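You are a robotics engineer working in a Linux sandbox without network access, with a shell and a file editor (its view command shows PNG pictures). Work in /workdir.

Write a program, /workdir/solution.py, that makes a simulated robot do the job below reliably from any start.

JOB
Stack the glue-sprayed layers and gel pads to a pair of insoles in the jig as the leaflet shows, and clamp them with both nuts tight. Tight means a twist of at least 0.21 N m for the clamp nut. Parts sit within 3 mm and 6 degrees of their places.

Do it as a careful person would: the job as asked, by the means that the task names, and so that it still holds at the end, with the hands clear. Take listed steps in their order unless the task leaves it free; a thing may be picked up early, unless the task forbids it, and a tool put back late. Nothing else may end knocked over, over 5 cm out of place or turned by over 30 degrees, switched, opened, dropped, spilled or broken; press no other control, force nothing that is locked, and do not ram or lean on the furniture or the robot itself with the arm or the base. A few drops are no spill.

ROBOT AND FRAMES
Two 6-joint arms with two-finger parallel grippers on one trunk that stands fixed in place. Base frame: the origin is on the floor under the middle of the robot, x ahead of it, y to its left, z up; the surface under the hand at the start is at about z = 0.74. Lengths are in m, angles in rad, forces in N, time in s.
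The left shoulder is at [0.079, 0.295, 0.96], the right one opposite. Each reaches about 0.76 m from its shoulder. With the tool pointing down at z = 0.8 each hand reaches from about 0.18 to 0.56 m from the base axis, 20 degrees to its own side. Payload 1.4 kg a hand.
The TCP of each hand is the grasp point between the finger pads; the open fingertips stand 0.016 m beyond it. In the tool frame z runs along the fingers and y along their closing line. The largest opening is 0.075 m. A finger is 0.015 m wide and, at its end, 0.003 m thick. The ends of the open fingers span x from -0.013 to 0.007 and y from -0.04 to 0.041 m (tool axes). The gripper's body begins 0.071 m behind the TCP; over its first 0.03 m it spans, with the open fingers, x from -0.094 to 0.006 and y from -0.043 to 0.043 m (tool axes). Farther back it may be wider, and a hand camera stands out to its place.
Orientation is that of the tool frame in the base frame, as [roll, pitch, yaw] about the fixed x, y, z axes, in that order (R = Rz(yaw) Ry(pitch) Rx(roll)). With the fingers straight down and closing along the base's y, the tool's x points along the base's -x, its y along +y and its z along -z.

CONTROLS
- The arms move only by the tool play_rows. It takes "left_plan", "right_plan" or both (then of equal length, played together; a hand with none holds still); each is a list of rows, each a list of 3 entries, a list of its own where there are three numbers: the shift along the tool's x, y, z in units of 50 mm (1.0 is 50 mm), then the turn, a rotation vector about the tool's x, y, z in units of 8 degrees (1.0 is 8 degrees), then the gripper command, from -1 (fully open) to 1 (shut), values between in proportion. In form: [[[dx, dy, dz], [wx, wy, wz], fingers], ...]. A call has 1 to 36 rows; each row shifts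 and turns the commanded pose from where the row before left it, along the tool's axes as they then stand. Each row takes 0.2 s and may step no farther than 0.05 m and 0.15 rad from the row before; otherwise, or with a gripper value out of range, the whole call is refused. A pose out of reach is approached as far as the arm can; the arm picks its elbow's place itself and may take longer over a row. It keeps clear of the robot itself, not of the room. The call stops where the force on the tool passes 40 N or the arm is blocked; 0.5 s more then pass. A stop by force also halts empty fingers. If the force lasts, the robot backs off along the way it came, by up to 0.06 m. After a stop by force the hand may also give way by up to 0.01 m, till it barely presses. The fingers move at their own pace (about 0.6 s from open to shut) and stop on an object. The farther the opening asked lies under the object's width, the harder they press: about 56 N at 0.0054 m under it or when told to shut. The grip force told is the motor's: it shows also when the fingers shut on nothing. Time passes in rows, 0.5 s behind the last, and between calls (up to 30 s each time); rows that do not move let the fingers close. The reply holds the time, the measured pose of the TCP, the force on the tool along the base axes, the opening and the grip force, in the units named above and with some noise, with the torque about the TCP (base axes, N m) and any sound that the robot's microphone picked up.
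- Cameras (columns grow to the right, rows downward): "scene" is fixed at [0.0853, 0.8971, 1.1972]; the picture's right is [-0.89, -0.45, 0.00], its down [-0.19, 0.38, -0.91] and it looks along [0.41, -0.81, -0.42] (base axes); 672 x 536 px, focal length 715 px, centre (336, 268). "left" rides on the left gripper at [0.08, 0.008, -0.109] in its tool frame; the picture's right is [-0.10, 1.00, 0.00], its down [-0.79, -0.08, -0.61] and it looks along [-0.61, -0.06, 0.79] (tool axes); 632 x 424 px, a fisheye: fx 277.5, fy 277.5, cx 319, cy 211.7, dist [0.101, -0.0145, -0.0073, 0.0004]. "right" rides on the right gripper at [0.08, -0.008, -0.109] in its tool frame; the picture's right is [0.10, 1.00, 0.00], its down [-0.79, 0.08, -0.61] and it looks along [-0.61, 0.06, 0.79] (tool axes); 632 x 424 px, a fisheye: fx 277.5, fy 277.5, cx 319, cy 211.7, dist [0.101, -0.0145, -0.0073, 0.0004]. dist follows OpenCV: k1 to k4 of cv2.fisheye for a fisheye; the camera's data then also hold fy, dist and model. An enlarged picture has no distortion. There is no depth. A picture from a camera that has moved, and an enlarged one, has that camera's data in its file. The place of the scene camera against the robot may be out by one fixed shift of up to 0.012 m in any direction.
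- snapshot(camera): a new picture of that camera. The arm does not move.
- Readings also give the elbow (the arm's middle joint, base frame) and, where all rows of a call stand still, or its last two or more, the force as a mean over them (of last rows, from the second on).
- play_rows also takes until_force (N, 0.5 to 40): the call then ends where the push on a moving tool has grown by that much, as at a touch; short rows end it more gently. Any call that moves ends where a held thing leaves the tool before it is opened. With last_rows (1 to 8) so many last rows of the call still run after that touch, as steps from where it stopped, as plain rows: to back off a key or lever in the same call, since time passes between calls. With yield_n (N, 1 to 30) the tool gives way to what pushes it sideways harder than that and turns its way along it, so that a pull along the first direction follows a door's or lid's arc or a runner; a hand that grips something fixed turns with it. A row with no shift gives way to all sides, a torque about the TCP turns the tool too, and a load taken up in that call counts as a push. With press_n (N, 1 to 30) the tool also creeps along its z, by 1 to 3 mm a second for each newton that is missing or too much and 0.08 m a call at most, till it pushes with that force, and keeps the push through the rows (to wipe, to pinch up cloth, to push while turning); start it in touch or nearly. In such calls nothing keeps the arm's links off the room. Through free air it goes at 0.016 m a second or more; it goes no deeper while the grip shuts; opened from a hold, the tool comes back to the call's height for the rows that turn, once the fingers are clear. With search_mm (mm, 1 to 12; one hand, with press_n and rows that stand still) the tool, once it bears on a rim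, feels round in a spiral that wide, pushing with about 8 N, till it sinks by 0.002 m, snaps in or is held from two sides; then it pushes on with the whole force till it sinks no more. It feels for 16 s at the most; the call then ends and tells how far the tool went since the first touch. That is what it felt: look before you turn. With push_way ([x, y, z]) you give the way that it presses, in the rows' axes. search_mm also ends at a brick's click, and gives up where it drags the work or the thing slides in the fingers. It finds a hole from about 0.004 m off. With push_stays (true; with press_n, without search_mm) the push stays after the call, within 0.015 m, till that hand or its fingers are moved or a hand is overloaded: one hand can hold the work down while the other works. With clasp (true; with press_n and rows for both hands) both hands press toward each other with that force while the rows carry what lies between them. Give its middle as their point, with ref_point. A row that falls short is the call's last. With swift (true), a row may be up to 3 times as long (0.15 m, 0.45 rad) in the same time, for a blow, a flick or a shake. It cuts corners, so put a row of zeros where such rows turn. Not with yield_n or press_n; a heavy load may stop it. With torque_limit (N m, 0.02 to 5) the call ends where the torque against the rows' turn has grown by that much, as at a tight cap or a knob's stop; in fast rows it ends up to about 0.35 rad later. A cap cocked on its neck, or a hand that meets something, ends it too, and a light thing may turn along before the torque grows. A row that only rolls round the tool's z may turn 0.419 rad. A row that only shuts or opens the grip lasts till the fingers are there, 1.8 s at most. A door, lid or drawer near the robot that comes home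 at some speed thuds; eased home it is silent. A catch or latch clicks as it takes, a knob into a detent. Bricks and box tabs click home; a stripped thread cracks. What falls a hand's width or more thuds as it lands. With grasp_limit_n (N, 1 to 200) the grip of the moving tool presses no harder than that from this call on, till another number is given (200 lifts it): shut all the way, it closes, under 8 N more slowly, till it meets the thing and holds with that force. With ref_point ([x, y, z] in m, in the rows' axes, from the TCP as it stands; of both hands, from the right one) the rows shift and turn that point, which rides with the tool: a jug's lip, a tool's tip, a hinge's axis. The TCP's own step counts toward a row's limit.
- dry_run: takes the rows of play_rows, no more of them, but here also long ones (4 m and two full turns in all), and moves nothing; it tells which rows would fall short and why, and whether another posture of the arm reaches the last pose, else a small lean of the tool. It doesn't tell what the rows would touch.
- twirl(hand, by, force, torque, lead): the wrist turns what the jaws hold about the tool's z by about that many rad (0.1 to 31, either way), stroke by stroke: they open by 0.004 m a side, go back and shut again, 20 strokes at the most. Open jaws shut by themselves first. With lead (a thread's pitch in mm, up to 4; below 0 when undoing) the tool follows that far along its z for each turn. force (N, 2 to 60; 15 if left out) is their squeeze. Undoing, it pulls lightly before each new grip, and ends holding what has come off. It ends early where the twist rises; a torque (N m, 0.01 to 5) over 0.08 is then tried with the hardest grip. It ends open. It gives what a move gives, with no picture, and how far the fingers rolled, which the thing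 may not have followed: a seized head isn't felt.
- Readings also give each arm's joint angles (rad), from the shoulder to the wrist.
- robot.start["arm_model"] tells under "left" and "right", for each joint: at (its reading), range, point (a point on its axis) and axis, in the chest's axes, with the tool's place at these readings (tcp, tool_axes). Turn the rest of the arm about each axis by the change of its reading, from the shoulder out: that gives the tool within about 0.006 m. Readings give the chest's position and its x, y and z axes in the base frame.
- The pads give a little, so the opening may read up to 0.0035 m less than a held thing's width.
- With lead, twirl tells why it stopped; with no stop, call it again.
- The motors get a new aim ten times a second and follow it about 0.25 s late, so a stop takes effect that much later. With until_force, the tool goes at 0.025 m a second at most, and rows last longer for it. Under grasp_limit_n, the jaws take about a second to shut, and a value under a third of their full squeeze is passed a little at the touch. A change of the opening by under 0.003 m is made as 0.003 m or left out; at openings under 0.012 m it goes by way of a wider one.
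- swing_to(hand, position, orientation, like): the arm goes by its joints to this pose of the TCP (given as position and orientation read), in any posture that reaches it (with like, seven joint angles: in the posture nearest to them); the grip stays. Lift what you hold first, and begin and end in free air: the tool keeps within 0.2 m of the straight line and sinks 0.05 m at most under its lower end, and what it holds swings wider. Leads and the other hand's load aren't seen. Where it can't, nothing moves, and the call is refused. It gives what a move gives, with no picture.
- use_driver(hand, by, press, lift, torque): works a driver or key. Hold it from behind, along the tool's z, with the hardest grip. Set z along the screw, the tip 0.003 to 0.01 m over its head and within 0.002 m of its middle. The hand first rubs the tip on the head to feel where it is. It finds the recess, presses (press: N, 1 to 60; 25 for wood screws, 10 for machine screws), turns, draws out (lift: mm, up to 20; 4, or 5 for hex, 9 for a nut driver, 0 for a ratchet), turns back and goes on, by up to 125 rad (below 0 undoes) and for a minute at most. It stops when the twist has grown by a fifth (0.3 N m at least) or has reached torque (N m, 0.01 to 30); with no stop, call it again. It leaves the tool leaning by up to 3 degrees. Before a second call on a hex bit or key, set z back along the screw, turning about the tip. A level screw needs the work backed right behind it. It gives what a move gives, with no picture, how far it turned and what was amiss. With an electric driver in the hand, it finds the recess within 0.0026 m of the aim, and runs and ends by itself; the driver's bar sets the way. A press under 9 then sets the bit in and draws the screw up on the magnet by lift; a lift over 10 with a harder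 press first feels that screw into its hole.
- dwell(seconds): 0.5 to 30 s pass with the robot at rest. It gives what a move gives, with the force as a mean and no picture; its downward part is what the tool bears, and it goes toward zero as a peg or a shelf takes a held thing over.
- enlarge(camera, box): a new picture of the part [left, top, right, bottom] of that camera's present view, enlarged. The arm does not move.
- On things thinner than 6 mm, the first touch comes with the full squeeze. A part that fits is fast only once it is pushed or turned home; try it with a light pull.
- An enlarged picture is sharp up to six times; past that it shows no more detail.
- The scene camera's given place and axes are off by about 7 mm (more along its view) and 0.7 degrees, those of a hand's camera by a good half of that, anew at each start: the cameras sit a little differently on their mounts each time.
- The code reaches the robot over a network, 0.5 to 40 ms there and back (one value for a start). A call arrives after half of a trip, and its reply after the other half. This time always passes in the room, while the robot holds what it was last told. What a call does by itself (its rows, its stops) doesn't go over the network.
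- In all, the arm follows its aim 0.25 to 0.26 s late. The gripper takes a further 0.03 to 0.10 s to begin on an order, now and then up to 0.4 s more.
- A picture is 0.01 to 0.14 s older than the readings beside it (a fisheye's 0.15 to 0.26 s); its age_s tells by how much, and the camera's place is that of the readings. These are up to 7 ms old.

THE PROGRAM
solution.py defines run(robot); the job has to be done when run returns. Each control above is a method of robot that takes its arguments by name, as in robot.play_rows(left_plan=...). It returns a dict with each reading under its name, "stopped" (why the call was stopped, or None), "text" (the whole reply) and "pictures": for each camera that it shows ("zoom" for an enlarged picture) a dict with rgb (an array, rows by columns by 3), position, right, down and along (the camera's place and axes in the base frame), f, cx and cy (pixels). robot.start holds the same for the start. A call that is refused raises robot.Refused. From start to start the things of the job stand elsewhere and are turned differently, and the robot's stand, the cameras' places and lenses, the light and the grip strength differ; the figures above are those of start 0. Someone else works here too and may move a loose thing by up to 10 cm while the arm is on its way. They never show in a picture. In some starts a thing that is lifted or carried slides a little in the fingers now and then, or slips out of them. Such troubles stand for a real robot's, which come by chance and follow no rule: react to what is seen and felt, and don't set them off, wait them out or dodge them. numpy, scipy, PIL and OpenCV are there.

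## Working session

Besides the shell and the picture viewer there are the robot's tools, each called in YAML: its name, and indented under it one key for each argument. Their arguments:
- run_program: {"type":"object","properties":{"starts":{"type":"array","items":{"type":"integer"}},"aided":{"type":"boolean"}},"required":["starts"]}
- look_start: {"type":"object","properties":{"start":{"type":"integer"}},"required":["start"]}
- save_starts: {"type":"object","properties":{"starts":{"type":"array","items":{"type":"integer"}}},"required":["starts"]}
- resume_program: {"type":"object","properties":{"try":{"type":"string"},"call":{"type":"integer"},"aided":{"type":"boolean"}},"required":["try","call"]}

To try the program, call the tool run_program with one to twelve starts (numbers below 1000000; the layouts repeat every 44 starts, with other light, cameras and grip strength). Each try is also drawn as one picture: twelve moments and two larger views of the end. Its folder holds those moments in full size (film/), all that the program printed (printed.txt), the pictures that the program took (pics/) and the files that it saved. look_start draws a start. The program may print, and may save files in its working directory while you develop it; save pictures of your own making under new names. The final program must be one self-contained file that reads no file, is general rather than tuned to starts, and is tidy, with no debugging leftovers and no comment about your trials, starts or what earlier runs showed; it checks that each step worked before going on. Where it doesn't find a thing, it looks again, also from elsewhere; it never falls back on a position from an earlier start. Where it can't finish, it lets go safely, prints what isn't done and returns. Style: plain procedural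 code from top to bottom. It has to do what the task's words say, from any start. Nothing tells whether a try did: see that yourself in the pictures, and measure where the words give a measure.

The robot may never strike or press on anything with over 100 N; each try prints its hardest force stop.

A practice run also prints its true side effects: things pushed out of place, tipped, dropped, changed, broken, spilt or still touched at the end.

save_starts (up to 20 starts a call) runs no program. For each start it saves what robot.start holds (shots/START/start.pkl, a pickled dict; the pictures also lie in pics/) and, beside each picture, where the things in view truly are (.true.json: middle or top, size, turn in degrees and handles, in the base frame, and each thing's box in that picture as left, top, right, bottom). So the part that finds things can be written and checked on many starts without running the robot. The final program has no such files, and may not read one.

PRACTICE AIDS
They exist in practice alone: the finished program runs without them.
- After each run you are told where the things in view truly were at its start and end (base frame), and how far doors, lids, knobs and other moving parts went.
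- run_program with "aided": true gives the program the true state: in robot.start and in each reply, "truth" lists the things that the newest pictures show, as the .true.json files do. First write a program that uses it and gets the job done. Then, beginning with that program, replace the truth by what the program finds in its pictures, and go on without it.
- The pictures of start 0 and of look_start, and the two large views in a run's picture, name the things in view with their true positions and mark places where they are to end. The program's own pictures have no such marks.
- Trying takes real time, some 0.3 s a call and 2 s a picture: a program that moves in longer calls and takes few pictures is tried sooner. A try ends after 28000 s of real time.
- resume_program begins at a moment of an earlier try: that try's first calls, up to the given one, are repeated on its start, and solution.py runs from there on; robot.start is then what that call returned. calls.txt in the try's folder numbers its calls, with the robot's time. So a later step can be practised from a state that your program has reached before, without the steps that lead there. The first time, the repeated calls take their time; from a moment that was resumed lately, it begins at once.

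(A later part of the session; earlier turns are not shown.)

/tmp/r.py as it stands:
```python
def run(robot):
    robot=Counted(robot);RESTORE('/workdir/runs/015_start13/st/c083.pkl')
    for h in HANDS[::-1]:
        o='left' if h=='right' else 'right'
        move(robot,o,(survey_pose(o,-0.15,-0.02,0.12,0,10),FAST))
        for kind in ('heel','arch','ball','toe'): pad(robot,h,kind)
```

```bash
cd /workdir && cat devlog.py build.py lg.sh rng.sh sv.py exp/r.py exp/n2.py; W=200 ./lg.sh 038_start22 | tail -50
```

```text
import pickle,os,sys
np.set_printoptions(precision=2,suppress=True,linewidth=190)
_T0=time.time()
def _fmt(a):
    if isinstance(a,list): return "("+" ".join(_fmt(x) for x in a)+")"
    if isinstance(a,np.ndarray) and a.ndim==1: return '['+' '.join('%.1f'%x if abs(x)<100 else '%.0f'%x for x in a)+']'
    if isinstance(a,dict): return ' '.join(f"{k.replace('left ','L').replace('right ','R')}:{_fmt(v)}" for k,v in a.items() if not (isinstance(v,tuple) and len(v)==2 and np.isscalar(v[0]) and v[0]==0))
    if isinstance(a,tuple): return '/'.join(_fmt(x) for x in a)
    if isinstance(a,(float,np.floating)): return '%.2f'%a
    return str(a)
def LOG(*a): print(*[_fmt(x) for x in a],flush=True)
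_N={'calls':0,'clock':0}
def overlay(v,names=None,scale=1):
    m=cv2.resize((255*(v['rgb']/255)**0.75).astype('u1'),None,fx=scale,fy=scale,interpolation=cv2.INTER_CUBIC)
    fr=cv2.resize(v['free'],None,fx=scale,fy=scale,interpolation=cv2.INTER_NEAREST);m[fr==0,2]=np.clip(m[fr==0,2].astype(int)+30,0,255)
    for n,rows in visible_edges(v,THINGS,names or list(THINGS)).items():
        for p in project(v,apply(THINGS[n]['pose'],rows[:,:3])):
            x,y=np.round((p+0.5)*scale-0.5).astype(int);k=1+(scale>1 or v['dist'] is None)
            m[y:y+k,x:x+k]=(0,255,0)
    return m
def _state():
    return ARMS,{n:{k:x for k,x in t.items() if k!='shape'} for n,t in THINGS.items()}
def SHOW(v):
    os.makedirs('st',exist_ok=True)
    pickle.dump((_state(),{k:x for k,x in v.items() if k not in('smooth','distances')}),open('st/v%03d.pkl'%_N['calls'],'wb'))
def CHECK(tag=''):
    os.makedirs('st',exist_ok=True)
    pickle.dump((_state(),None),open('st/c%03d.pkl'%_N['calls'],'wb'));LOG('=== checkpoint',tag,'clock',_N['clock'],'real %.0f cpu %.0f'%(time.time()-_T0,time.process_time()))
def _shape(n):
    if n=='jig': return jig_shape()
    if n=='bar': return bar_shape()
    if 'nut' in n: return nut_shape()
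    s,k=n.split();return tray_shape(SIDE[s]) if k=='tray' else part_shape(k,SIDE[s])
def RESTORE(f):
    (a,t),v=pickle.load(open(f,'rb'));ARMS.clear();ARMS.update(a);THINGS.clear()
    for n in t: THINGS[n]={**t[n],'shape':_shape(n)}
    for x in THINGS.values():
        if np.ndim(x.get('taken from'))==2: x['taken from']=x['taken from'][:3,3]
    _N['calls']=int(os.path.basename(f)[1:-4])
    if v: fr=v['free'];prepare(v);v['free']=fr
    return v
def LOG(*a): print('[%d]'%_N['calls'],*[_fmt(x) for x in a],flush=True,file=open('log.txt','a') if '/runs/' in os.getcwd() else sys.stdout)
class Counted:
    def __init__(s,r): s._r=r;s.start=r.start;s.Refused=r.Refused;s.spent={}
    def __getattr__(s,n):
        def f(**k):
            t=time.time();r=getattr(s._r,n)(**k);_N['calls']+=1;_N['clock']=r.get('clock',_N['clock'])
            a=s.spent.setdefault(n,[0,0]);a[0]+=1;a[1]+=time.time()-t
            odd=[l for l in r['text'].split('\n') if not l.startswith(('clock','left_','right_','chest','left joints','right joints'))]
            if odd and n not in('snapshot','enlarge'): LOG('SAID',odd)
            if r.get('truth'): _N['truth']=r['truth']
            return r
        return f

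def TRUTH(n):
    t=_N.get('truth')
    if not t: return
    if isinstance(t,dict): t=[x for v in t.values() for x in (v['things'] if isinstance(v,dict) else v)] if 'things' not in t else t['things']
    c=[x for x in t if kind_of(n) in x['name']]
    if c:
        x=min(c,key=lambda x:np.linalg.norm(np.array(x['centre'])-middle_of(n)));LOG('   truth',n,str(x['centre']),x.get('tilt'))
def RESUME(robot,f):
    robot=Counted(robot);RESTORE('/workdir/runs/'+f);return robot
import sys
src=''.join(open(f'/workdir/src/{f}.py').read() for f in open('/workdir/src/order.txt').read().split())
open('/workdir/solution.py','w').write(src+'\n\n'+open('/workdir/devlog.py').read()+''.join(open(f).read() for f in sys.argv[1:]))
compile(open('/workdir/solution.py').read(),'solution.py','exec')
#!/bin/bash
cut -c1-${W:-190} runs/$1/log.txt | grep -v '] look\|checkpoint\|] camera\|] fingers\|] errors\|] tray\|] jig' | sed 's/  */ /g; s/\[ /[/g'
#!/bin/bash
W=${W:-170} ./lg.sh $1 | awk -F'[][]' -v a=$2 -v b=$3 '$2>=a && $2<=b' | grep -v "${4:-SAID}"
from dev import *
import dev
run=sys.argv[1];run=run if '/' in run else glob.glob('runs/*'+run)[-1]
cols,scale=int(sys.argv[2]),float(sys.argv[3]);ims=[]
for a in sys.argv[4:]:
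    raw=a.endswith('r');k=int(a.rstrip('r'))
    v=RESTORE(f'{run}/st/v{k:03d}.pkl');m=cv2.resize((255*(v['rgb']/255)**0.75).astype('u1'),None,fx=scale,fy=scale,interpolation=cv2.INTER_CUBIC) if raw else overlay(v,None,scale)
    cv2.putText(m,str(k),(5,20),0,0.7,(255,255,0),2);ims.append(m)
save('a.png',tile(ims,cols))
def run(robot):
    robot=Counted(robot)
    try:
        survey(robot);CHECK('survey')
        home=THINGS['jig']['pose'][:3,3].copy()
        make_room(robot)
        assemble(robot)
        if home[0]-THINGS['jig']['pose'][0,3]>0.02: push_jig(robot,home)
        for h in HANDS: stand_by(robot,h)
    except (Unfinished,Mishap) as e:
        print('UNFINISHED',e);LOG('UNFINISHED',e)
def run(robot):
    robot=RESUME(robot,'036_start22/st/c459.pkl')
    try:
        assemble(robot)
        push_jig(robot,np.array([0.595,THINGS['jig']['pose'][1,3],TABLE]))
        for h in HANDS: stand_by(robot,h)
    except (Unfinished,Mishap) as e:
        print('UNFINISHED',e);LOG('UNFINISHED',e)
[140] 4.00 -68.91 121.09
[143] BEFORE right nut 134/0.98
[145] settled 1 [-0.1 -0.0 0.2]
[146] GRIP right nut 28.90
[149] LOAD right nut 92/0.96 [-0.1 0.1 -0.4 0.0 -0.5 0.0] 28.90
[151] LOAD right nut 91/1.00 [0.0 0.0 -0.5 0.0 -0.3 0.0] 28.90
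[154] settled 3 [1.0 -0.0 -0.6]
[155] slip [-1.0 0.2 0.3 -0.1 -16.4 -0.5]
[156] slip [0.6 1.7 -4.2 0.0 -16.0 0.3]
[157] slip [0.7 1.3 -8.3 0.5 0.1 -0.1]
[158] slip [0.3 1.5 -8.6 0.4 0.2 -0.1]
[159] stroke 0 28.90 28.30 0.10 [0.6 0.3 -4.7] -69.05
[161] back [-1.0 -0.3 -3.0]
[162] NUT 139/1.00 [-0.0 -0.5 54.0] [495 19.9] 4.28 0.00
```

```bash
cd /workdir && cat src/kin.py src/cam.py src/shapes.py src/edges.py
```

```text
import time

import cv2
import numpy as np
from scipy.interpolate import CubicSpline
from scipy.spatial.transform import Rotation

MM = 0.001
DEG = np.pi / 180
SIDE = {"left": 1, "right": -1}
HANDS = ("left", "right")
OTHER = {"left": "right", "right": "left"}
RANDOM = np.random.default_rng(0)


# ---------------------------------------------------------------- frames

def turn(vector):
    return cv2.Rodrigues(np.asarray(vector, float))[0]


def turn_vector(matrix):
    return Rotation.from_matrix(matrix).as_rotvec()


def frame(position=(0, 0, 0), rotation=None):
    T = np.eye(4)
    T[:3, 3] = position
    if rotation is not None:
        T[:3, :3] = rotation
    return T


def flat(x, y, z, yaw=0.0):
    return frame((x, y, z), turn((0, 0, yaw)))


def inverse(T):
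    return np.linalg.inv(T)


def apply(T, points):
    return np.asarray(points) @ T[:3, :3].T + T[:3, 3]


def yaw_of(T):
    return np.arctan2(T[1, 0], T[0, 0])


def wrap(angle):
    return (angle + np.pi) % (2 * np.pi) - np.pi


def unit(v):
    return v / np.maximum(np.linalg.norm(v, axis=-1, keepdims=True), 1e-12)


def raised(T, dz):
    return frame((0, 0, dz)) @ T


def pointing(heading, tilt):
    """Tool axes with a level closing line and the fingers tilted from straight down toward the heading."""
    return turn((0, 0, heading)) @ turn((0, -tilt, 0)) @ np.diag([-1.0, 1.0, -1.0])


def difference(A, B):
    """Shift and turn (base axes) that lead from pose B to pose A."""
    return np.r_[A[:3, 3] - B[:3, 3], turn_vector(A[:3, :3] @ B[:3, :3].T)]


def displaced(T, step):
    return frame(T[:3, 3] + step[:3], turn(step[3:]) @ T[:3, :3])


def lever(offset):
    """Carries a small shift and turn over to a point at that offset."""
    return np.block([[np.eye(3), np.cross(offset, np.eye(3))], [np.zeros((3, 3)), np.eye(3)]])


# ---------------------------------------------------------------- kinematics

ARM_BASE = {hand: np.array([0.06, 0.3 * SIDE[hand], 0.96]) for hand in HANDS}
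LINKS = np.array([[0.02, 0, 0], [0, 0, 0.264], [0.245, 0, 0.06], [0, 0, -0.074], [0, 0, 0], [-0.044, 0, -0.1663]])
AXES = np.eye(3)[[2, 1, 1, 1, 0, 2]]
JOINT_LOW = np.array([-2.5, -1.535, -1.535, -3.106, -1.535, -2.059])
JOINT_HIGH = np.array([2.5, 2.059, 1.483, -0.035, 1.535, 2.059])


def forward(hand, q):
    """Tool pose and Jacobian at the joint angles q."""
    R, p = np.eye(3), ARM_BASE[hand]
    points, axes = [], []
    for axis, angle, link in zip(AXES, q, LINKS):
        points.append(p)
        axes.append(R @ axis)
        R = R @ turn(axis * angle)
        p = p + R @ link
    axes = np.array(axes)
    return frame(p, R * [-1, 1, -1]), np.vstack([np.cross(axes, p - np.array(points)).T, axes.T])


def solve_arm(hand, T, margin=0.03):
    """Joint angles for a tool pose, or None where it is not in reach with that margin (rad)."""
    R = T[:3, :3] * [-1, 1, -1]
    wrist = T[:3, 3] - R @ LINKS[5] - ARM_BASE[hand]
    azimuth = np.arctan2(wrist[1], wrist[0])
    R = turn((0, 0, -azimuth)) @ R
    pitch, roll, spin = np.arctan2(R[0, 2], R[2, 2]), -np.arcsin(R[1, 2]), np.arctan2(R[1, 0], R[1, 1])
    out = np.hypot(wrist[0], wrist[1]) - LINKS[0, 0] - LINKS[3, 2] * np.sin(pitch)
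    up = wrist[2] - LINKS[3, 2] * np.cos(pitch)
    upper, fore = LINKS[1, 2], np.linalg.norm(LINKS[2])
    cosine = (out ** 2 + up ** 2 - upper ** 2 - fore ** 2) / (2 * upper * fore)
    if abs(cosine) > np.cos(0.1 + 5 * margin):
        return None
    bend = np.arccos(cosine)
    shoulder = np.arctan2(out, up) - np.arctan2(fore * np.sin(bend), upper + fore * cosine)
    elbow = bend - np.arctan2(LINKS[2, 0], LINKS[2, 2])
    q = np.array([azimuth, shoulder, elbow, pitch - shoulder - elbow, roll, spin])
    return q if np.all(q > JOINT_LOW + margin) and np.all(q < JOINT_HIGH - margin) else None


def read_joints(reply, hand):
    """Joint angles from a reply, refined with the tool's pose reading."""
    a, s = reply[hand + "_joint angles"], SIDE[hand]
    q = np.array([-s * a[0], a[1], a[3] - np.pi / 2, a[4] - np.pi / 2, s * (a[5] - np.pi / 2), s * a[6]])
    T, J = forward(hand, q)
    read = frame(reply[hand + "_position"], Rotation.from_euler("xyz", reply[hand + "_orientation"]).as_matrix())
    weight = np.array([5, 5, 5, 1, 1, 1.0])
    A = J * weight[:, None]
    return q + np.linalg.solve(A.T @ A + np.eye(6), A.T @ (difference(read, T) * weight))


# ---------------------------------------------------------------- cameras

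def make_view(picture):
    """A picture with its lens and the camera pose that the robot reports."""
    u, _, vt = np.linalg.svd(np.column_stack([picture["right"], picture["down"], picture["along"]]))
    dist = picture.get("dist")
    return {"rgb": picture["rgb"], "pose": frame(picture["position"], u @ vt), "f": float(picture["f"]),
            "centre": np.array([picture["cx"], picture["cy"]]) - (0.5 if dist is None else 0.62), "dist": dist,
            "size": np.array(picture["rgb"].shape[1::-1])}


def to_pixels(view, points):
    """Pixels of points given in the camera's frame."""
    if view["dist"] is None:
        return points[..., :2] / np.maximum(points[..., 2:], 1e-3) * view["f"] + view["centre"]
    radius = np.maximum(np.linalg.norm(points[..., :2], axis=-1, keepdims=True), 1e-9)
    angle = np.minimum(np.arctan2(radius, points[..., 2:]), 1.6)
    bent = angle * np.polyval([*view["dist"][::-1], 1], angle ** 2)
    return points[..., :2] / radius * bent * view["f"] + view["centre"]


def project(view, points):
    return to_pixels(view, apply(inverse(view["pose"]), points))


def rays(view, pixels):
    """Unit directions (base axes) of pixels."""
    xy = (np.asarray(pixels, float) - view["centre"]) / view["f"]
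    depth = np.ones_like(xy[..., :1])
    if view["dist"] is not None:
        bent = np.maximum(np.linalg.norm(xy, axis=-1, keepdims=True), 1e-9)
        table = np.linspace(0, 1.5, 600)
        angle = np.interp(bent, table * np.polyval([*view["dist"][::-1], 1], table ** 2), table)
        xy, depth = xy / bent * np.sin(angle), np.cos(angle)
    return unit(np.concatenate([xy, depth], -1)) @ view["pose"][:3, :3].T


def sample(image, pixels):
    pixels = np.asarray(pixels, np.float32)
    return cv2.remap(image, pixels[..., 0], pixels[..., 1], cv2.INTER_LINEAR, borderMode=cv2.BORDER_CONSTANT)


# ---------------------------------------------------------------- shapes of the kit (mm, for the left foot)

TABLE = 0.7395
SOLE = np.array([[-95.75, -6.01], [-94.35, -14.82], [-89.33, -22.34], [-82.32, -28.01], [-72.84, -31.49], [-60.52, -32.11], [-47.26, -30.32], [-31.86, -27.45], [-17.52, -25.88], [-4.23, -26.48], [11.13, -29.01], [26.37, -32.23], [41.92, -34.8], [54.08, -34.83], [66.03, -32.26], [79.62, -26.82], [87.69, -21.31], [92.92, -14.42], [95.44, -6.1], [95.4, 2.84], [91.32, 12.08], [84.45, 19.16], [74.53, 25.97], [63.47, 30.89], [50.5, 34.09], [37.17, 35.12], [23.85, 34.18], [8.45, 31.37], [-7.78, 27.25], [-23.94, 23.0], [-40.35, 19.73], [-54.8, 18.44], [-70.33, 16.86], [-81.02, 13.5], [-89.22, 7.59], [-93.7, 1.43]])
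CUT_OUTS = {"heel": (-66.37, -7.36), "arch": (-14.38, -0.15), "ball": (35.64, 0.56), "toe": (72.68, -1.5)}
PAD_SIZE = {"heel": (28, 28), "arch": (42, 16), "ball": (32, 32), "toe": (20, 20)}
PAD_PLAY = 0.4
PAD_POSTS = {"heel": (-128.3, 119), "arch": (-196.3, 129), "ball": (-201.3, 79), "toe": (-131.3, 72)}
NEST = (0.2, 52.15)
LINE_OUT = -0.58
PINS = np.array([(91.0, 70.8), (91.4, 29.1), (39.6, 91.25), (41.2, 13.3), (-91.5, 63.3), (-91.7, 27.2)])
STUD_Y, STUD_TOP, PLATE_TOP, PIN_TOP = 103.0, 63.6, 14.0, 34.0
TRAY_BOX = (-233.6, 101.4, -160.5, 149.1)
TRAY_TOP, RAIL_TOP, POST_TOP = 9.0, 17.0, 16.0
RAILS = (-51, 20, 60)
BAR_SIZE = (232, 22, 8)
BAR_HOLE = 10.0
NUT_WIDTH, NUT_HEIGHT, NUT_BORE, BOSS_WIDTH, BOSS_HEIGHT = 30, 16, 8.55, 18, 6
HEAD_MIDDLE = (NUT_HEIGHT + BOSS_HEIGHT) / 2 * MM
THICK = {"board": 3, "foam": 5, "cover": 3, "block": 14, "heel": 5, "arch": 5, "ball": 5, "toe": 5}
FINGER_BACK = [(5.57, 3.3, 11.62), (5.51, 5.74, -1.99), (5.68, 7.66, -13.19), (5.86, 10.0, -19.28),
               (5.49, 13.97, -27.95), (6.57, 18.17, -40.19), (8.74, 22.59, -54.3)]
FINGER_FRONT = [(4.0, -0.05, 13.74), (-5.18, -0.05, 13.67), (-10.68, -0.05, 7.78), (-18.2, -0.04, -0.7),
                (-33.61, 1.0, -17.88), (-45.81, 1.84, -31.28)]
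FINGER_END = [(5.14, 0.12, 13.89), (5.69, 2.47, 14.28)]


def oval(x, y, length, width):
    angle = np.linspace(0, 2 * np.pi, 48, endpoint=False) + np.pi / 48
    return np.column_stack([x + width / 2 * np.cos(angle) + np.sign(np.cos(angle)) * (length - width) / 2,
                            y + width / 2 * np.sin(angle)])


def box(x0, x1, y0, y1):
    return np.array([(x0, y0), (x1, y0), (x1, y1), (x0, y1)], float)


def mirrored(loop, side):
    return (np.asarray(loop, float) * [1, side])[::side]


def sole_loop():
    ring = np.vstack([SOLE, SOLE[:1]])
    way = np.r_[0, np.cumsum(np.linalg.norm(np.diff(ring, axis=0), axis=1))]
    return CubicSpline(way, ring, bc_type="periodic")(np.linspace(0, way[-1], 400, endpoint=False))


def grown(loop, by):
    return loop + by * unit(np.roll(loop, -1, 0) - np.roll(loop, 1, 0))[:, ::-1] * [1, -1]


def walk(loop, step):
    """Evenly spaced points (m) of a closed loop (mm) and its directions there."""
    ring = np.vstack([loop, loop[:1]])
    way = np.r_[0, np.cumsum(np.linalg.norm(np.diff(ring, axis=0), axis=1))]
    count = max(int(way[-1] / step), 24)
    at = (np.arange(count) + 0.5) * way[-1] / count
    before, here, after = [np.column_stack([np.interp(at + d, way, ring[:, 0]), np.interp(at + d, way, ring[:, 1]),
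                                            0 * at]) for d in (-0.4, 0, 0.4)]
    return here * MM, unit(after - before)


def slab(loop, z0, z1, holes=(), step=3.0, blunt=0.1):
    """An upright prism: points of its rims, and a raster of its footprint for sight lines."""
    rims = [walk(loop, step)] + [walk(hole[::-1], step) for hole in holes]
    corner = loop.min(0) - 2
    filled = np.zeros(((loop.max(0) + 2 - corner) * 4).astype(int)[::-1], np.uint8)
    for k, ring in enumerate([loop, *holes]):
        cv2.fillPoly(filled, [np.round((ring - corner) * 4).astype(np.int32)], int(k == 0))
    return {"points": np.vstack([r[0] for r in rims]), "along": np.vstack([r[1] for r in rims]),
            "z": (z0 * MM, z1 * MM), "corner": corner * MM, "blunt": blunt * MM,
            "depth": cv2.distanceTransform(filled, cv2.DIST_L2, 5) * MM / 4}


def shape(slabs, rods=(), lines=()):
    """rods: (x, y, radius, z0, z1) of upright pins; lines: (points, directions, whether printed) of other edges."""
    return {"slabs": slabs, "rods": np.reshape(rods, (-1, 5)) * MM, "lines": lines}


def part_shape(kind, side):
    if kind in PAD_SIZE:
        return shape([slab(oval(0, 0, *PAD_SIZE[kind]), 0, THICK[kind], step=1.5)])
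    holes = [oval(*CUT_OUTS[pad], *np.add(PAD_SIZE[pad], 2 * PAD_PLAY)) for pad in PAD_SIZE] if kind == "foam" else []
    return shape([slab(mirrored(sole_loop(), side), 0, THICK[kind], [mirrored(hole, side) for hole in holes], 2.5)])


def tray_shape(side):
    return shape([slab(mirrored(box(*TRAY_BOX), side), 0, TRAY_TOP - 0.8, step=8, blunt=1.0)])


def jig_shape():
    pins = [(x, y * side, 2.5, PLATE_TOP, PIN_TOP) for x, y in PINS for side in (1, -1)]
    studs = [(0, STUD_Y * side, 4, PLATE_TOP, STUD_TOP) for side in (1, -1)]
    outlines = [walk(mirrored(grown(sole_loop(), LINE_OUT) + NEST, side), 3.0) for side in (1, -1)]
    lines = [(points + [0, 0, PLATE_TOP * MM], along, True) for points, along in outlines]
    ends = [walk(oval(0, STUD_Y * side, 6, 6), 1.0) for side in (1, -1)]
    lines += [(points + [0, 0, STUD_TOP * MM], along, False) for points, along in ends]
    return shape([slab(box(-115, 115, -118, 118), 0, PLATE_TOP - 0.8, step=4, blunt=0.7)], pins + studs, lines)


def bar_shape():
    length, width, height = BAR_SIZE
    holes = [oval(STUD_Y * side, 0, BAR_HOLE, BAR_HOLE) for side in (1, -1)]
    return shape([slab(box(-length / 2, length / 2, -width / 2, width / 2), 0, height, holes, 2.5)])


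def nut_shape():
    angle = (np.arange(12) + 0.5) * 30 * DEG
    head = NUT_WIDTH / 2 * np.column_stack([np.cos(angle), np.sin(angle)])
    return shape([slab(head, BOSS_HEIGHT, NUT_HEIGHT, [oval(0, 0, NUT_BORE, NUT_BORE)], 1.2),
                  slab(oval(0, 0, BOSS_WIDTH, BOSS_WIDTH), 0, BOSS_HEIGHT + 3, step=1.2)])


def fingers_shape(width):
    """The outlines of both fingers as the hand's camera sees them, in the tool frame."""
    lines = []
    for side in (1, -1):
        for corners in (FINGER_BACK, FINGER_FRONT, FINGER_END):
            corners = (np.array(corners) * MM + [0, width / 2, 0]) * [1, side, 1]
            lines += [(np.linspace(a, b, 13)[1::2], np.tile(unit(b - a), (6, 1)), False)
                      for a, b in zip(corners, corners[1:])]
    return shape([], lines=lines)


def tray_place(kind, side):
    """Where a part belongs on its tray, in the tray's frame."""
    if kind in PAD_POSTS:
        x, y = PAD_POSTS[kind]
        return flat(x * MM, y * side * MM, POST_TOP * MM)
    if kind == "block":
        return flat(-162.4 * MM, -55.4 * side * MM, TRAY_TOP * MM, side * np.pi / 2)
    return flat(0, {"board": -0.1, "foam": 0, "cover": 0.1}[kind] * side, RAIL_TOP * MM)


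# ---------------------------------------------------------------- model edges and what hides them

def model_edges(thing, eye):
    """Edge samples of a thing that face the eye, in its own frame.

    Rows hold the point, the edge's direction, the way (m along z) to the twin rim, 1 for a printed line,
    and how blunt the edge is (m).
    """
    eye = apply(inverse(thing["pose"]), eye)
    rows = []

    def add(points, along, blunt, twin=0.0, printed=0.0):
        rows.append(np.column_stack([points, along, np.tile([twin, printed, blunt], (len(points), 1))]))

    for part in thing["shape"]["slabs"]:
        points, along, (z0, z1) = part["points"], part["along"], part["z"]
        facing = np.cross(eye - points, along)[:, 2] > 0
        for z, other in ((z1, z0), (z0, z1)):
            add(points[facing] + [0, 0, z], along[facing], part["blunt"], other - z)
            if (eye[2] - z) * (z - other) > 0:
                add(points[~facing] + [0, 0, z], along[~facing], part["blunt"])
    for x, y, radius, z0, z1 in thing["shape"]["rods"]:
        across = unit(np.array([y - eye[1], eye[0] - x, 0])) * radius
        axis = np.array([(x, y, z) for z in np.arange(z0 + 2 * MM, z1 - 4 * MM, 3 * MM)])
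        add(np.vstack([axis + across, axis - across]), np.tile([0, 0, 1.0], (2 * len(axis), 1)), 0.5 * MM)
    for points, along, printed in thing["shape"]["lines"]:
        add(points, along, 0.1 * MM, printed=printed)
    return np.vstack(rows)


def depth_inside(part, xy):
    """How far (m) points lie within the footprint of a slab."""
    cell = np.round((xy - part["corner"]) * 4 / MM).astype(int)
    rows, columns = part["depth"].shape
    return part["depth"][np.clip(cell[..., 1], 0, rows - 1), np.clip(cell[..., 0], 0, columns - 1)]


def hidden(points, eye, things):
    """Which points lie behind one of the things, seen from the eye."""
    out = np.zeros(len(points), bool)
    for thing in things:
        back = inverse(thing["pose"])
        p = apply(back, points)
        way = apply(back, eye) - p
        rise = np.where(np.abs(way[:, 2]) < 1e-6, 1e-6, way[:, 2])
        start = 0.7 * MM / np.linalg.norm(way, axis=1)
        for part in thing["shape"]["slabs"]:
            z0, z1 = part["z"]
            for z in np.linspace(z0, z1, 2 + int((z1 - z0) / (4 * MM))):
                t = (z - p[:, 2]) / rise
                k = np.flatnonzero((t > start) & (t < 1) & ~out)
                out[k] = depth_inside(part, p[k, :2] + t[k, None] * way[k, :2]) > 0.6 * MM
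        for x, y, radius, z0, z1 in thing["shape"]["rods"]:
            to_rod = [x, y] - p[:, :2]
            t = np.sum(to_rod * way[:, :2], 1) / np.maximum(np.sum(way[:, :2] ** 2, 1), 1e-9)
            t = np.clip(t, 0, np.maximum((z1 - p[:, 2]) / rise, 0))
            near = np.linalg.norm(to_rod - t[:, None] * way[:, :2], axis=1) < radius + 0.7 * MM
            out |= near & (t > 0) & (np.linalg.norm(to_rod, axis=1) > radius + 0.1 * MM)
    return out


def in_sight(view, points, things):
    free = sample(view["free"], project(view, points)[None])[0] > 250
    free[free] = ~hidden(points[free], view["pose"][:3, 3], things)
    return free


def visible_edges(view, things, names):
    """The edge samples of the named things that the view can show."""
    edges = [model_edges(things[name], view["pose"][:3, 3]) for name in names]
    points = np.vstack([apply(things[name]["pose"], rows[:, :3]) for name, rows in zip(names, edges)])
    seen = np.split(in_sight(view, points, things.values()), np.cumsum([len(rows) for rows in edges])[:-1])
    return {name: rows[keep] for name, rows, keep in zip(names, edges, seen)}


def mask_hand(view, tool, width, margin):
    """Marks the pixels that the fingers and the gripper's body cover, and a margin (px) round them."""
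    cover = np.zeros_like(view["free"])
    root = [(9, 27, -61), (9, 24, -72), (0, 10, -120), (0, -40, -120), (5, -40, -66), (-60, 2, -50)]
    corners = np.array(FINGER_FRONT[::-1] + FINGER_END + FINGER_BACK + root) * MM + [0, width / 2, 0]
    outline = np.linspace(corners, np.roll(corners, -1, 0), 6, axis=1).reshape(-1, 3)
    for side in (1, -1):
        pixels = project(view, apply(tool, outline * [1, side, 1]))
        cv2.fillPoly(cover, [np.round(np.clip(pixels, -5000, 5000)).astype(np.int32)], 1)
    view["free"][cv2.dilate(cover, np.ones((2 * margin + 1,) * 2, np.uint8)) > 0] = 0


# ---------------------------------------------------------------- matching edges

def prepare(view):
    """Adds the smoothed picture, its noise level and the mask of usable pixels."""
    view["smooth"] = cv2.GaussianBlur(view["rgb"].astype(np.float32), (0, 0), 0.8)
    rows, columns = view["rgb"].shape[:2]
    view["free"] = np.zeros((rows, columns), np.uint8)
    view["free"][4:-4, 4:-4] = 255
    if view["dist"] is not None:
        v, u = np.ogrid[:rows, :columns]
        view["free"][np.hypot(u - view["centre"][0], v - view["centre"][1]) > 1.12 * view["f"]] = 0
    slope = np.linalg.norm(view["smooth"][::3, 1::3][:, :columns // 3] - view["smooth"][::3, ::3][:, :columns // 3], axis=2)
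    view["noise"] = max(float(np.median(slope)), 0.4)
    return view


def edge_distances(view):
    """For eight edge directions, each pixel's distance to the nearest such edge."""
    if "distances" not in view:
        image = cv2.GaussianBlur(view["smooth"], (0, 0), 0.7)
        gain = 100 / (image.mean(2, keepdims=True) + 40)
        dx, dy = cv2.Sobel(image, cv2.CV_32F, 1, 0) * gain, cv2.Sobel(image, cv2.CV_32F, 0, 1) * gain
        edge = cv2.Canny(dx.astype(np.int16), dy.astype(np.int16), 12, 26, L2gradient=True) > 0
        edge &= view["free"] > 0
        normal = 0.5 * np.arctan2(2 * (dx * dy).sum(2), (dx * dx - dy * dy).sum(2))
        sector = (normal / np.pi * 8 + 4) % 8
        view["distances"] = np.array([
            cv2.distanceTransform((~(edge & (np.abs((sector - k + 4) % 8 - 4) < 1.0))).astype(np.uint8), cv2.DIST_L2, 3)
            for k in range(8)])
    return view["distances"]


def match_scores(view, points, along, motions, width):
    """How well edge samples (base frame) lie on the picture's edges after each of the rigid motions."""
    T = (inverse(view["pose"]) @ motions).astype(np.float32)
    both = np.vstack([points, points + along * MM]).astype(np.float32)
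    here, there = np.split(to_pixels(view, both @ T[:, :3, :3].transpose(0, 2, 1) + T[:, None, :3, 3]), 2, axis=1)
    sector = np.round(np.arctan2(*np.moveaxis(there - here, 2, 0)[::-1]) / np.pi * 8).astype(int) % 8
    rows, columns = view["free"].shape
    u = np.clip(np.round(here[..., 0]), 0, columns - 1).astype(int)
    v = np.clip(np.round(here[..., 1]), 0, rows - 1).astype(int)
    closeness = 1 / (1 + (edge_distances(view)[sector, v, u] / width) ** 2)
    return np.where(view["free"][v, u] > 0, closeness, 0.3).mean(1)


def motions_about(pivot, steps):
    """Rigid motions from steps (shift and turn in the axes of the pivot frame)."""
    M = np.tile(np.eye(4), (len(steps), 1, 1))
    M[:, :3, :3] = Rotation.from_rotvec(steps[:, 3:]).as_matrix()
    M[:, :3, 3] = steps[:, :3]
    return pivot @ M @ inverse(pivot)


def search(views, things, names, pivot, spread, tries=1200):
    """The common rigid motion of the named things, within the spread, that best fits the views."""
    samples = []
    for view in views:
        edges = visible_edges(view, things, names)
        points = np.vstack([apply(things[name]["pose"], rows[:, :3]) for name, rows in edges.items()])
        along = np.vstack([rows[:, 3:6] @ things[name]["pose"][:3, :3].T for name, rows in edges.items()])
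        if len(points) >= 10:
            nearness = 1 / np.linalg.norm(points - view["pose"][:3, 3], axis=1)
            pick = RANDOM.choice(len(points), min(len(points), 260), replace=False, p=nearness / nearness.sum())
            samples.append((view, points[pick], along[pick]))
    if not samples:
        return np.eye(4), 0.0
    spread = np.asarray(spread, float)
    steps = np.vstack([np.zeros(6), RANDOM.uniform(-1, 1, (tries, 6)) * spread])
    scatter = 1.3 * tries ** (-1 / np.count_nonzero(spread))
    for width, keep in ((8, 40), (6, 25), (4, 15), (3, 8), (2, 5), (1.5, 3), (1.5, 1)):
        motions = motions_about(pivot, steps)
        scores = np.concatenate([
            np.average([match_scores(*s, some, width) for s in samples], 0, [len(s[1]) for s in samples])
            for some in np.array_split(motions, 1 + len(motions) // 250)])
        best = steps[np.argsort(-scores)[:keep]]
        noise = RANDOM.normal(size=(400, 6)) * RANDOM.uniform(0.2, 1, (400, 1))
        steps = np.vstack([best, best[np.arange(400) % keep] + noise * spread * scatter])
        scatter *= 0.65
    return motions_about(pivot, best)[0], float(scores.max())


def find_edges(view, pixels, normals, line_width, reach):
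    """Offset (px) along each normal to the likeliest edge or printed line (width > 0), and whether there is one."""
    steps = np.arange(-reach - 5, reach + 5.1, 0.5)
    line = pixels[:, None] + steps[:, None] * normals[:, None]
    sideways = normals[:, None, ::-1] * [1.2, -1.2]
    profile = sum(sample(view["smooth"], line + k * sideways) for k in (-1, 0, 1)) / 3
    middle = np.arange(8, len(steps) - 8)
    slope = np.linalg.norm(profile[:, middle + 1] - profile[:, middle - 1], axis=2)
    grey, flank = profile.mean(2), np.clip(np.round(1.3 * line_width), 3, 8).astype(int)[:, None]
    trough = np.minimum(*[np.take_along_axis(grey, middle + k * flank, 1) for k in (-1, 1)]) - grey[:, middle]
    strength = np.where(line_width[:, None] > 0, 2 * trough, slope)
    strength = (strength[:, :-2] + 2 * strength[:, 1:-1] + strength[:, 2:]) / 4
    before, here, after = strength[:, :-2], strength[:, 1:-1], strength[:, 2:]
    peak = (here > before) & (here >= after) & (here > 0.8 + 1.5 * view["noise"])
    score = np.where(peak, np.sqrt(np.abs(here)) / (1 + (steps[10:-10] / (0.6 * reach)) ** 2), 0)
    k = np.arange(len(pixels)), score.argmax(1)
    shift = 0.25 * (after[k] - before[k]) / np.maximum(2 * here[k] - before[k] - after[k], 1e-6)
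    return steps[10:-10][k[1]] + np.clip(shift, -0.5, 0.5), score[k] > 0


def measure(view, pose, rows, reach):
    """Matches edge samples of a thing at a pose.

    Returns their points, the gradient of the offset by a point's shift, the offsets (NaN: no edge) and their spread.
    """
    points = apply(pose, rows[:, :3])
    pixels = project(view, points)
    gradient = (project(view, points[:, None] + 1e-5 * np.eye(3)) - pixels[:, None]) / 1e-5
    normals = unit(np.einsum("nk,nkj->nj", rows[:, 3:6] @ pose[:3, :3].T, gradient))[:, ::-1] * [1, -1]
    gradient = np.einsum("nkj,nj->nk", gradient, normals)
    scale = np.linalg.norm(gradient, axis=1)
    line_width = rows[:, 7] * 0.8 * MM * np.linalg.norm(np.cross(gradient, pose[:3, 2]), axis=1)
    offset, found = find_edges(view, pixels, normals, line_width, reach)
    twin = gradient @ pose[:3, 2] * rows[:, 6]
    twin = np.where(np.abs(twin) < 3.5, twin, 0)
    spread = np.sqrt(0.25 + (0.6 * twin) ** 2 + (scale * rows[:, 8]) ** 2)
    return points, gradient, np.where(found, offset - twin / 2, np.nan), spread
```

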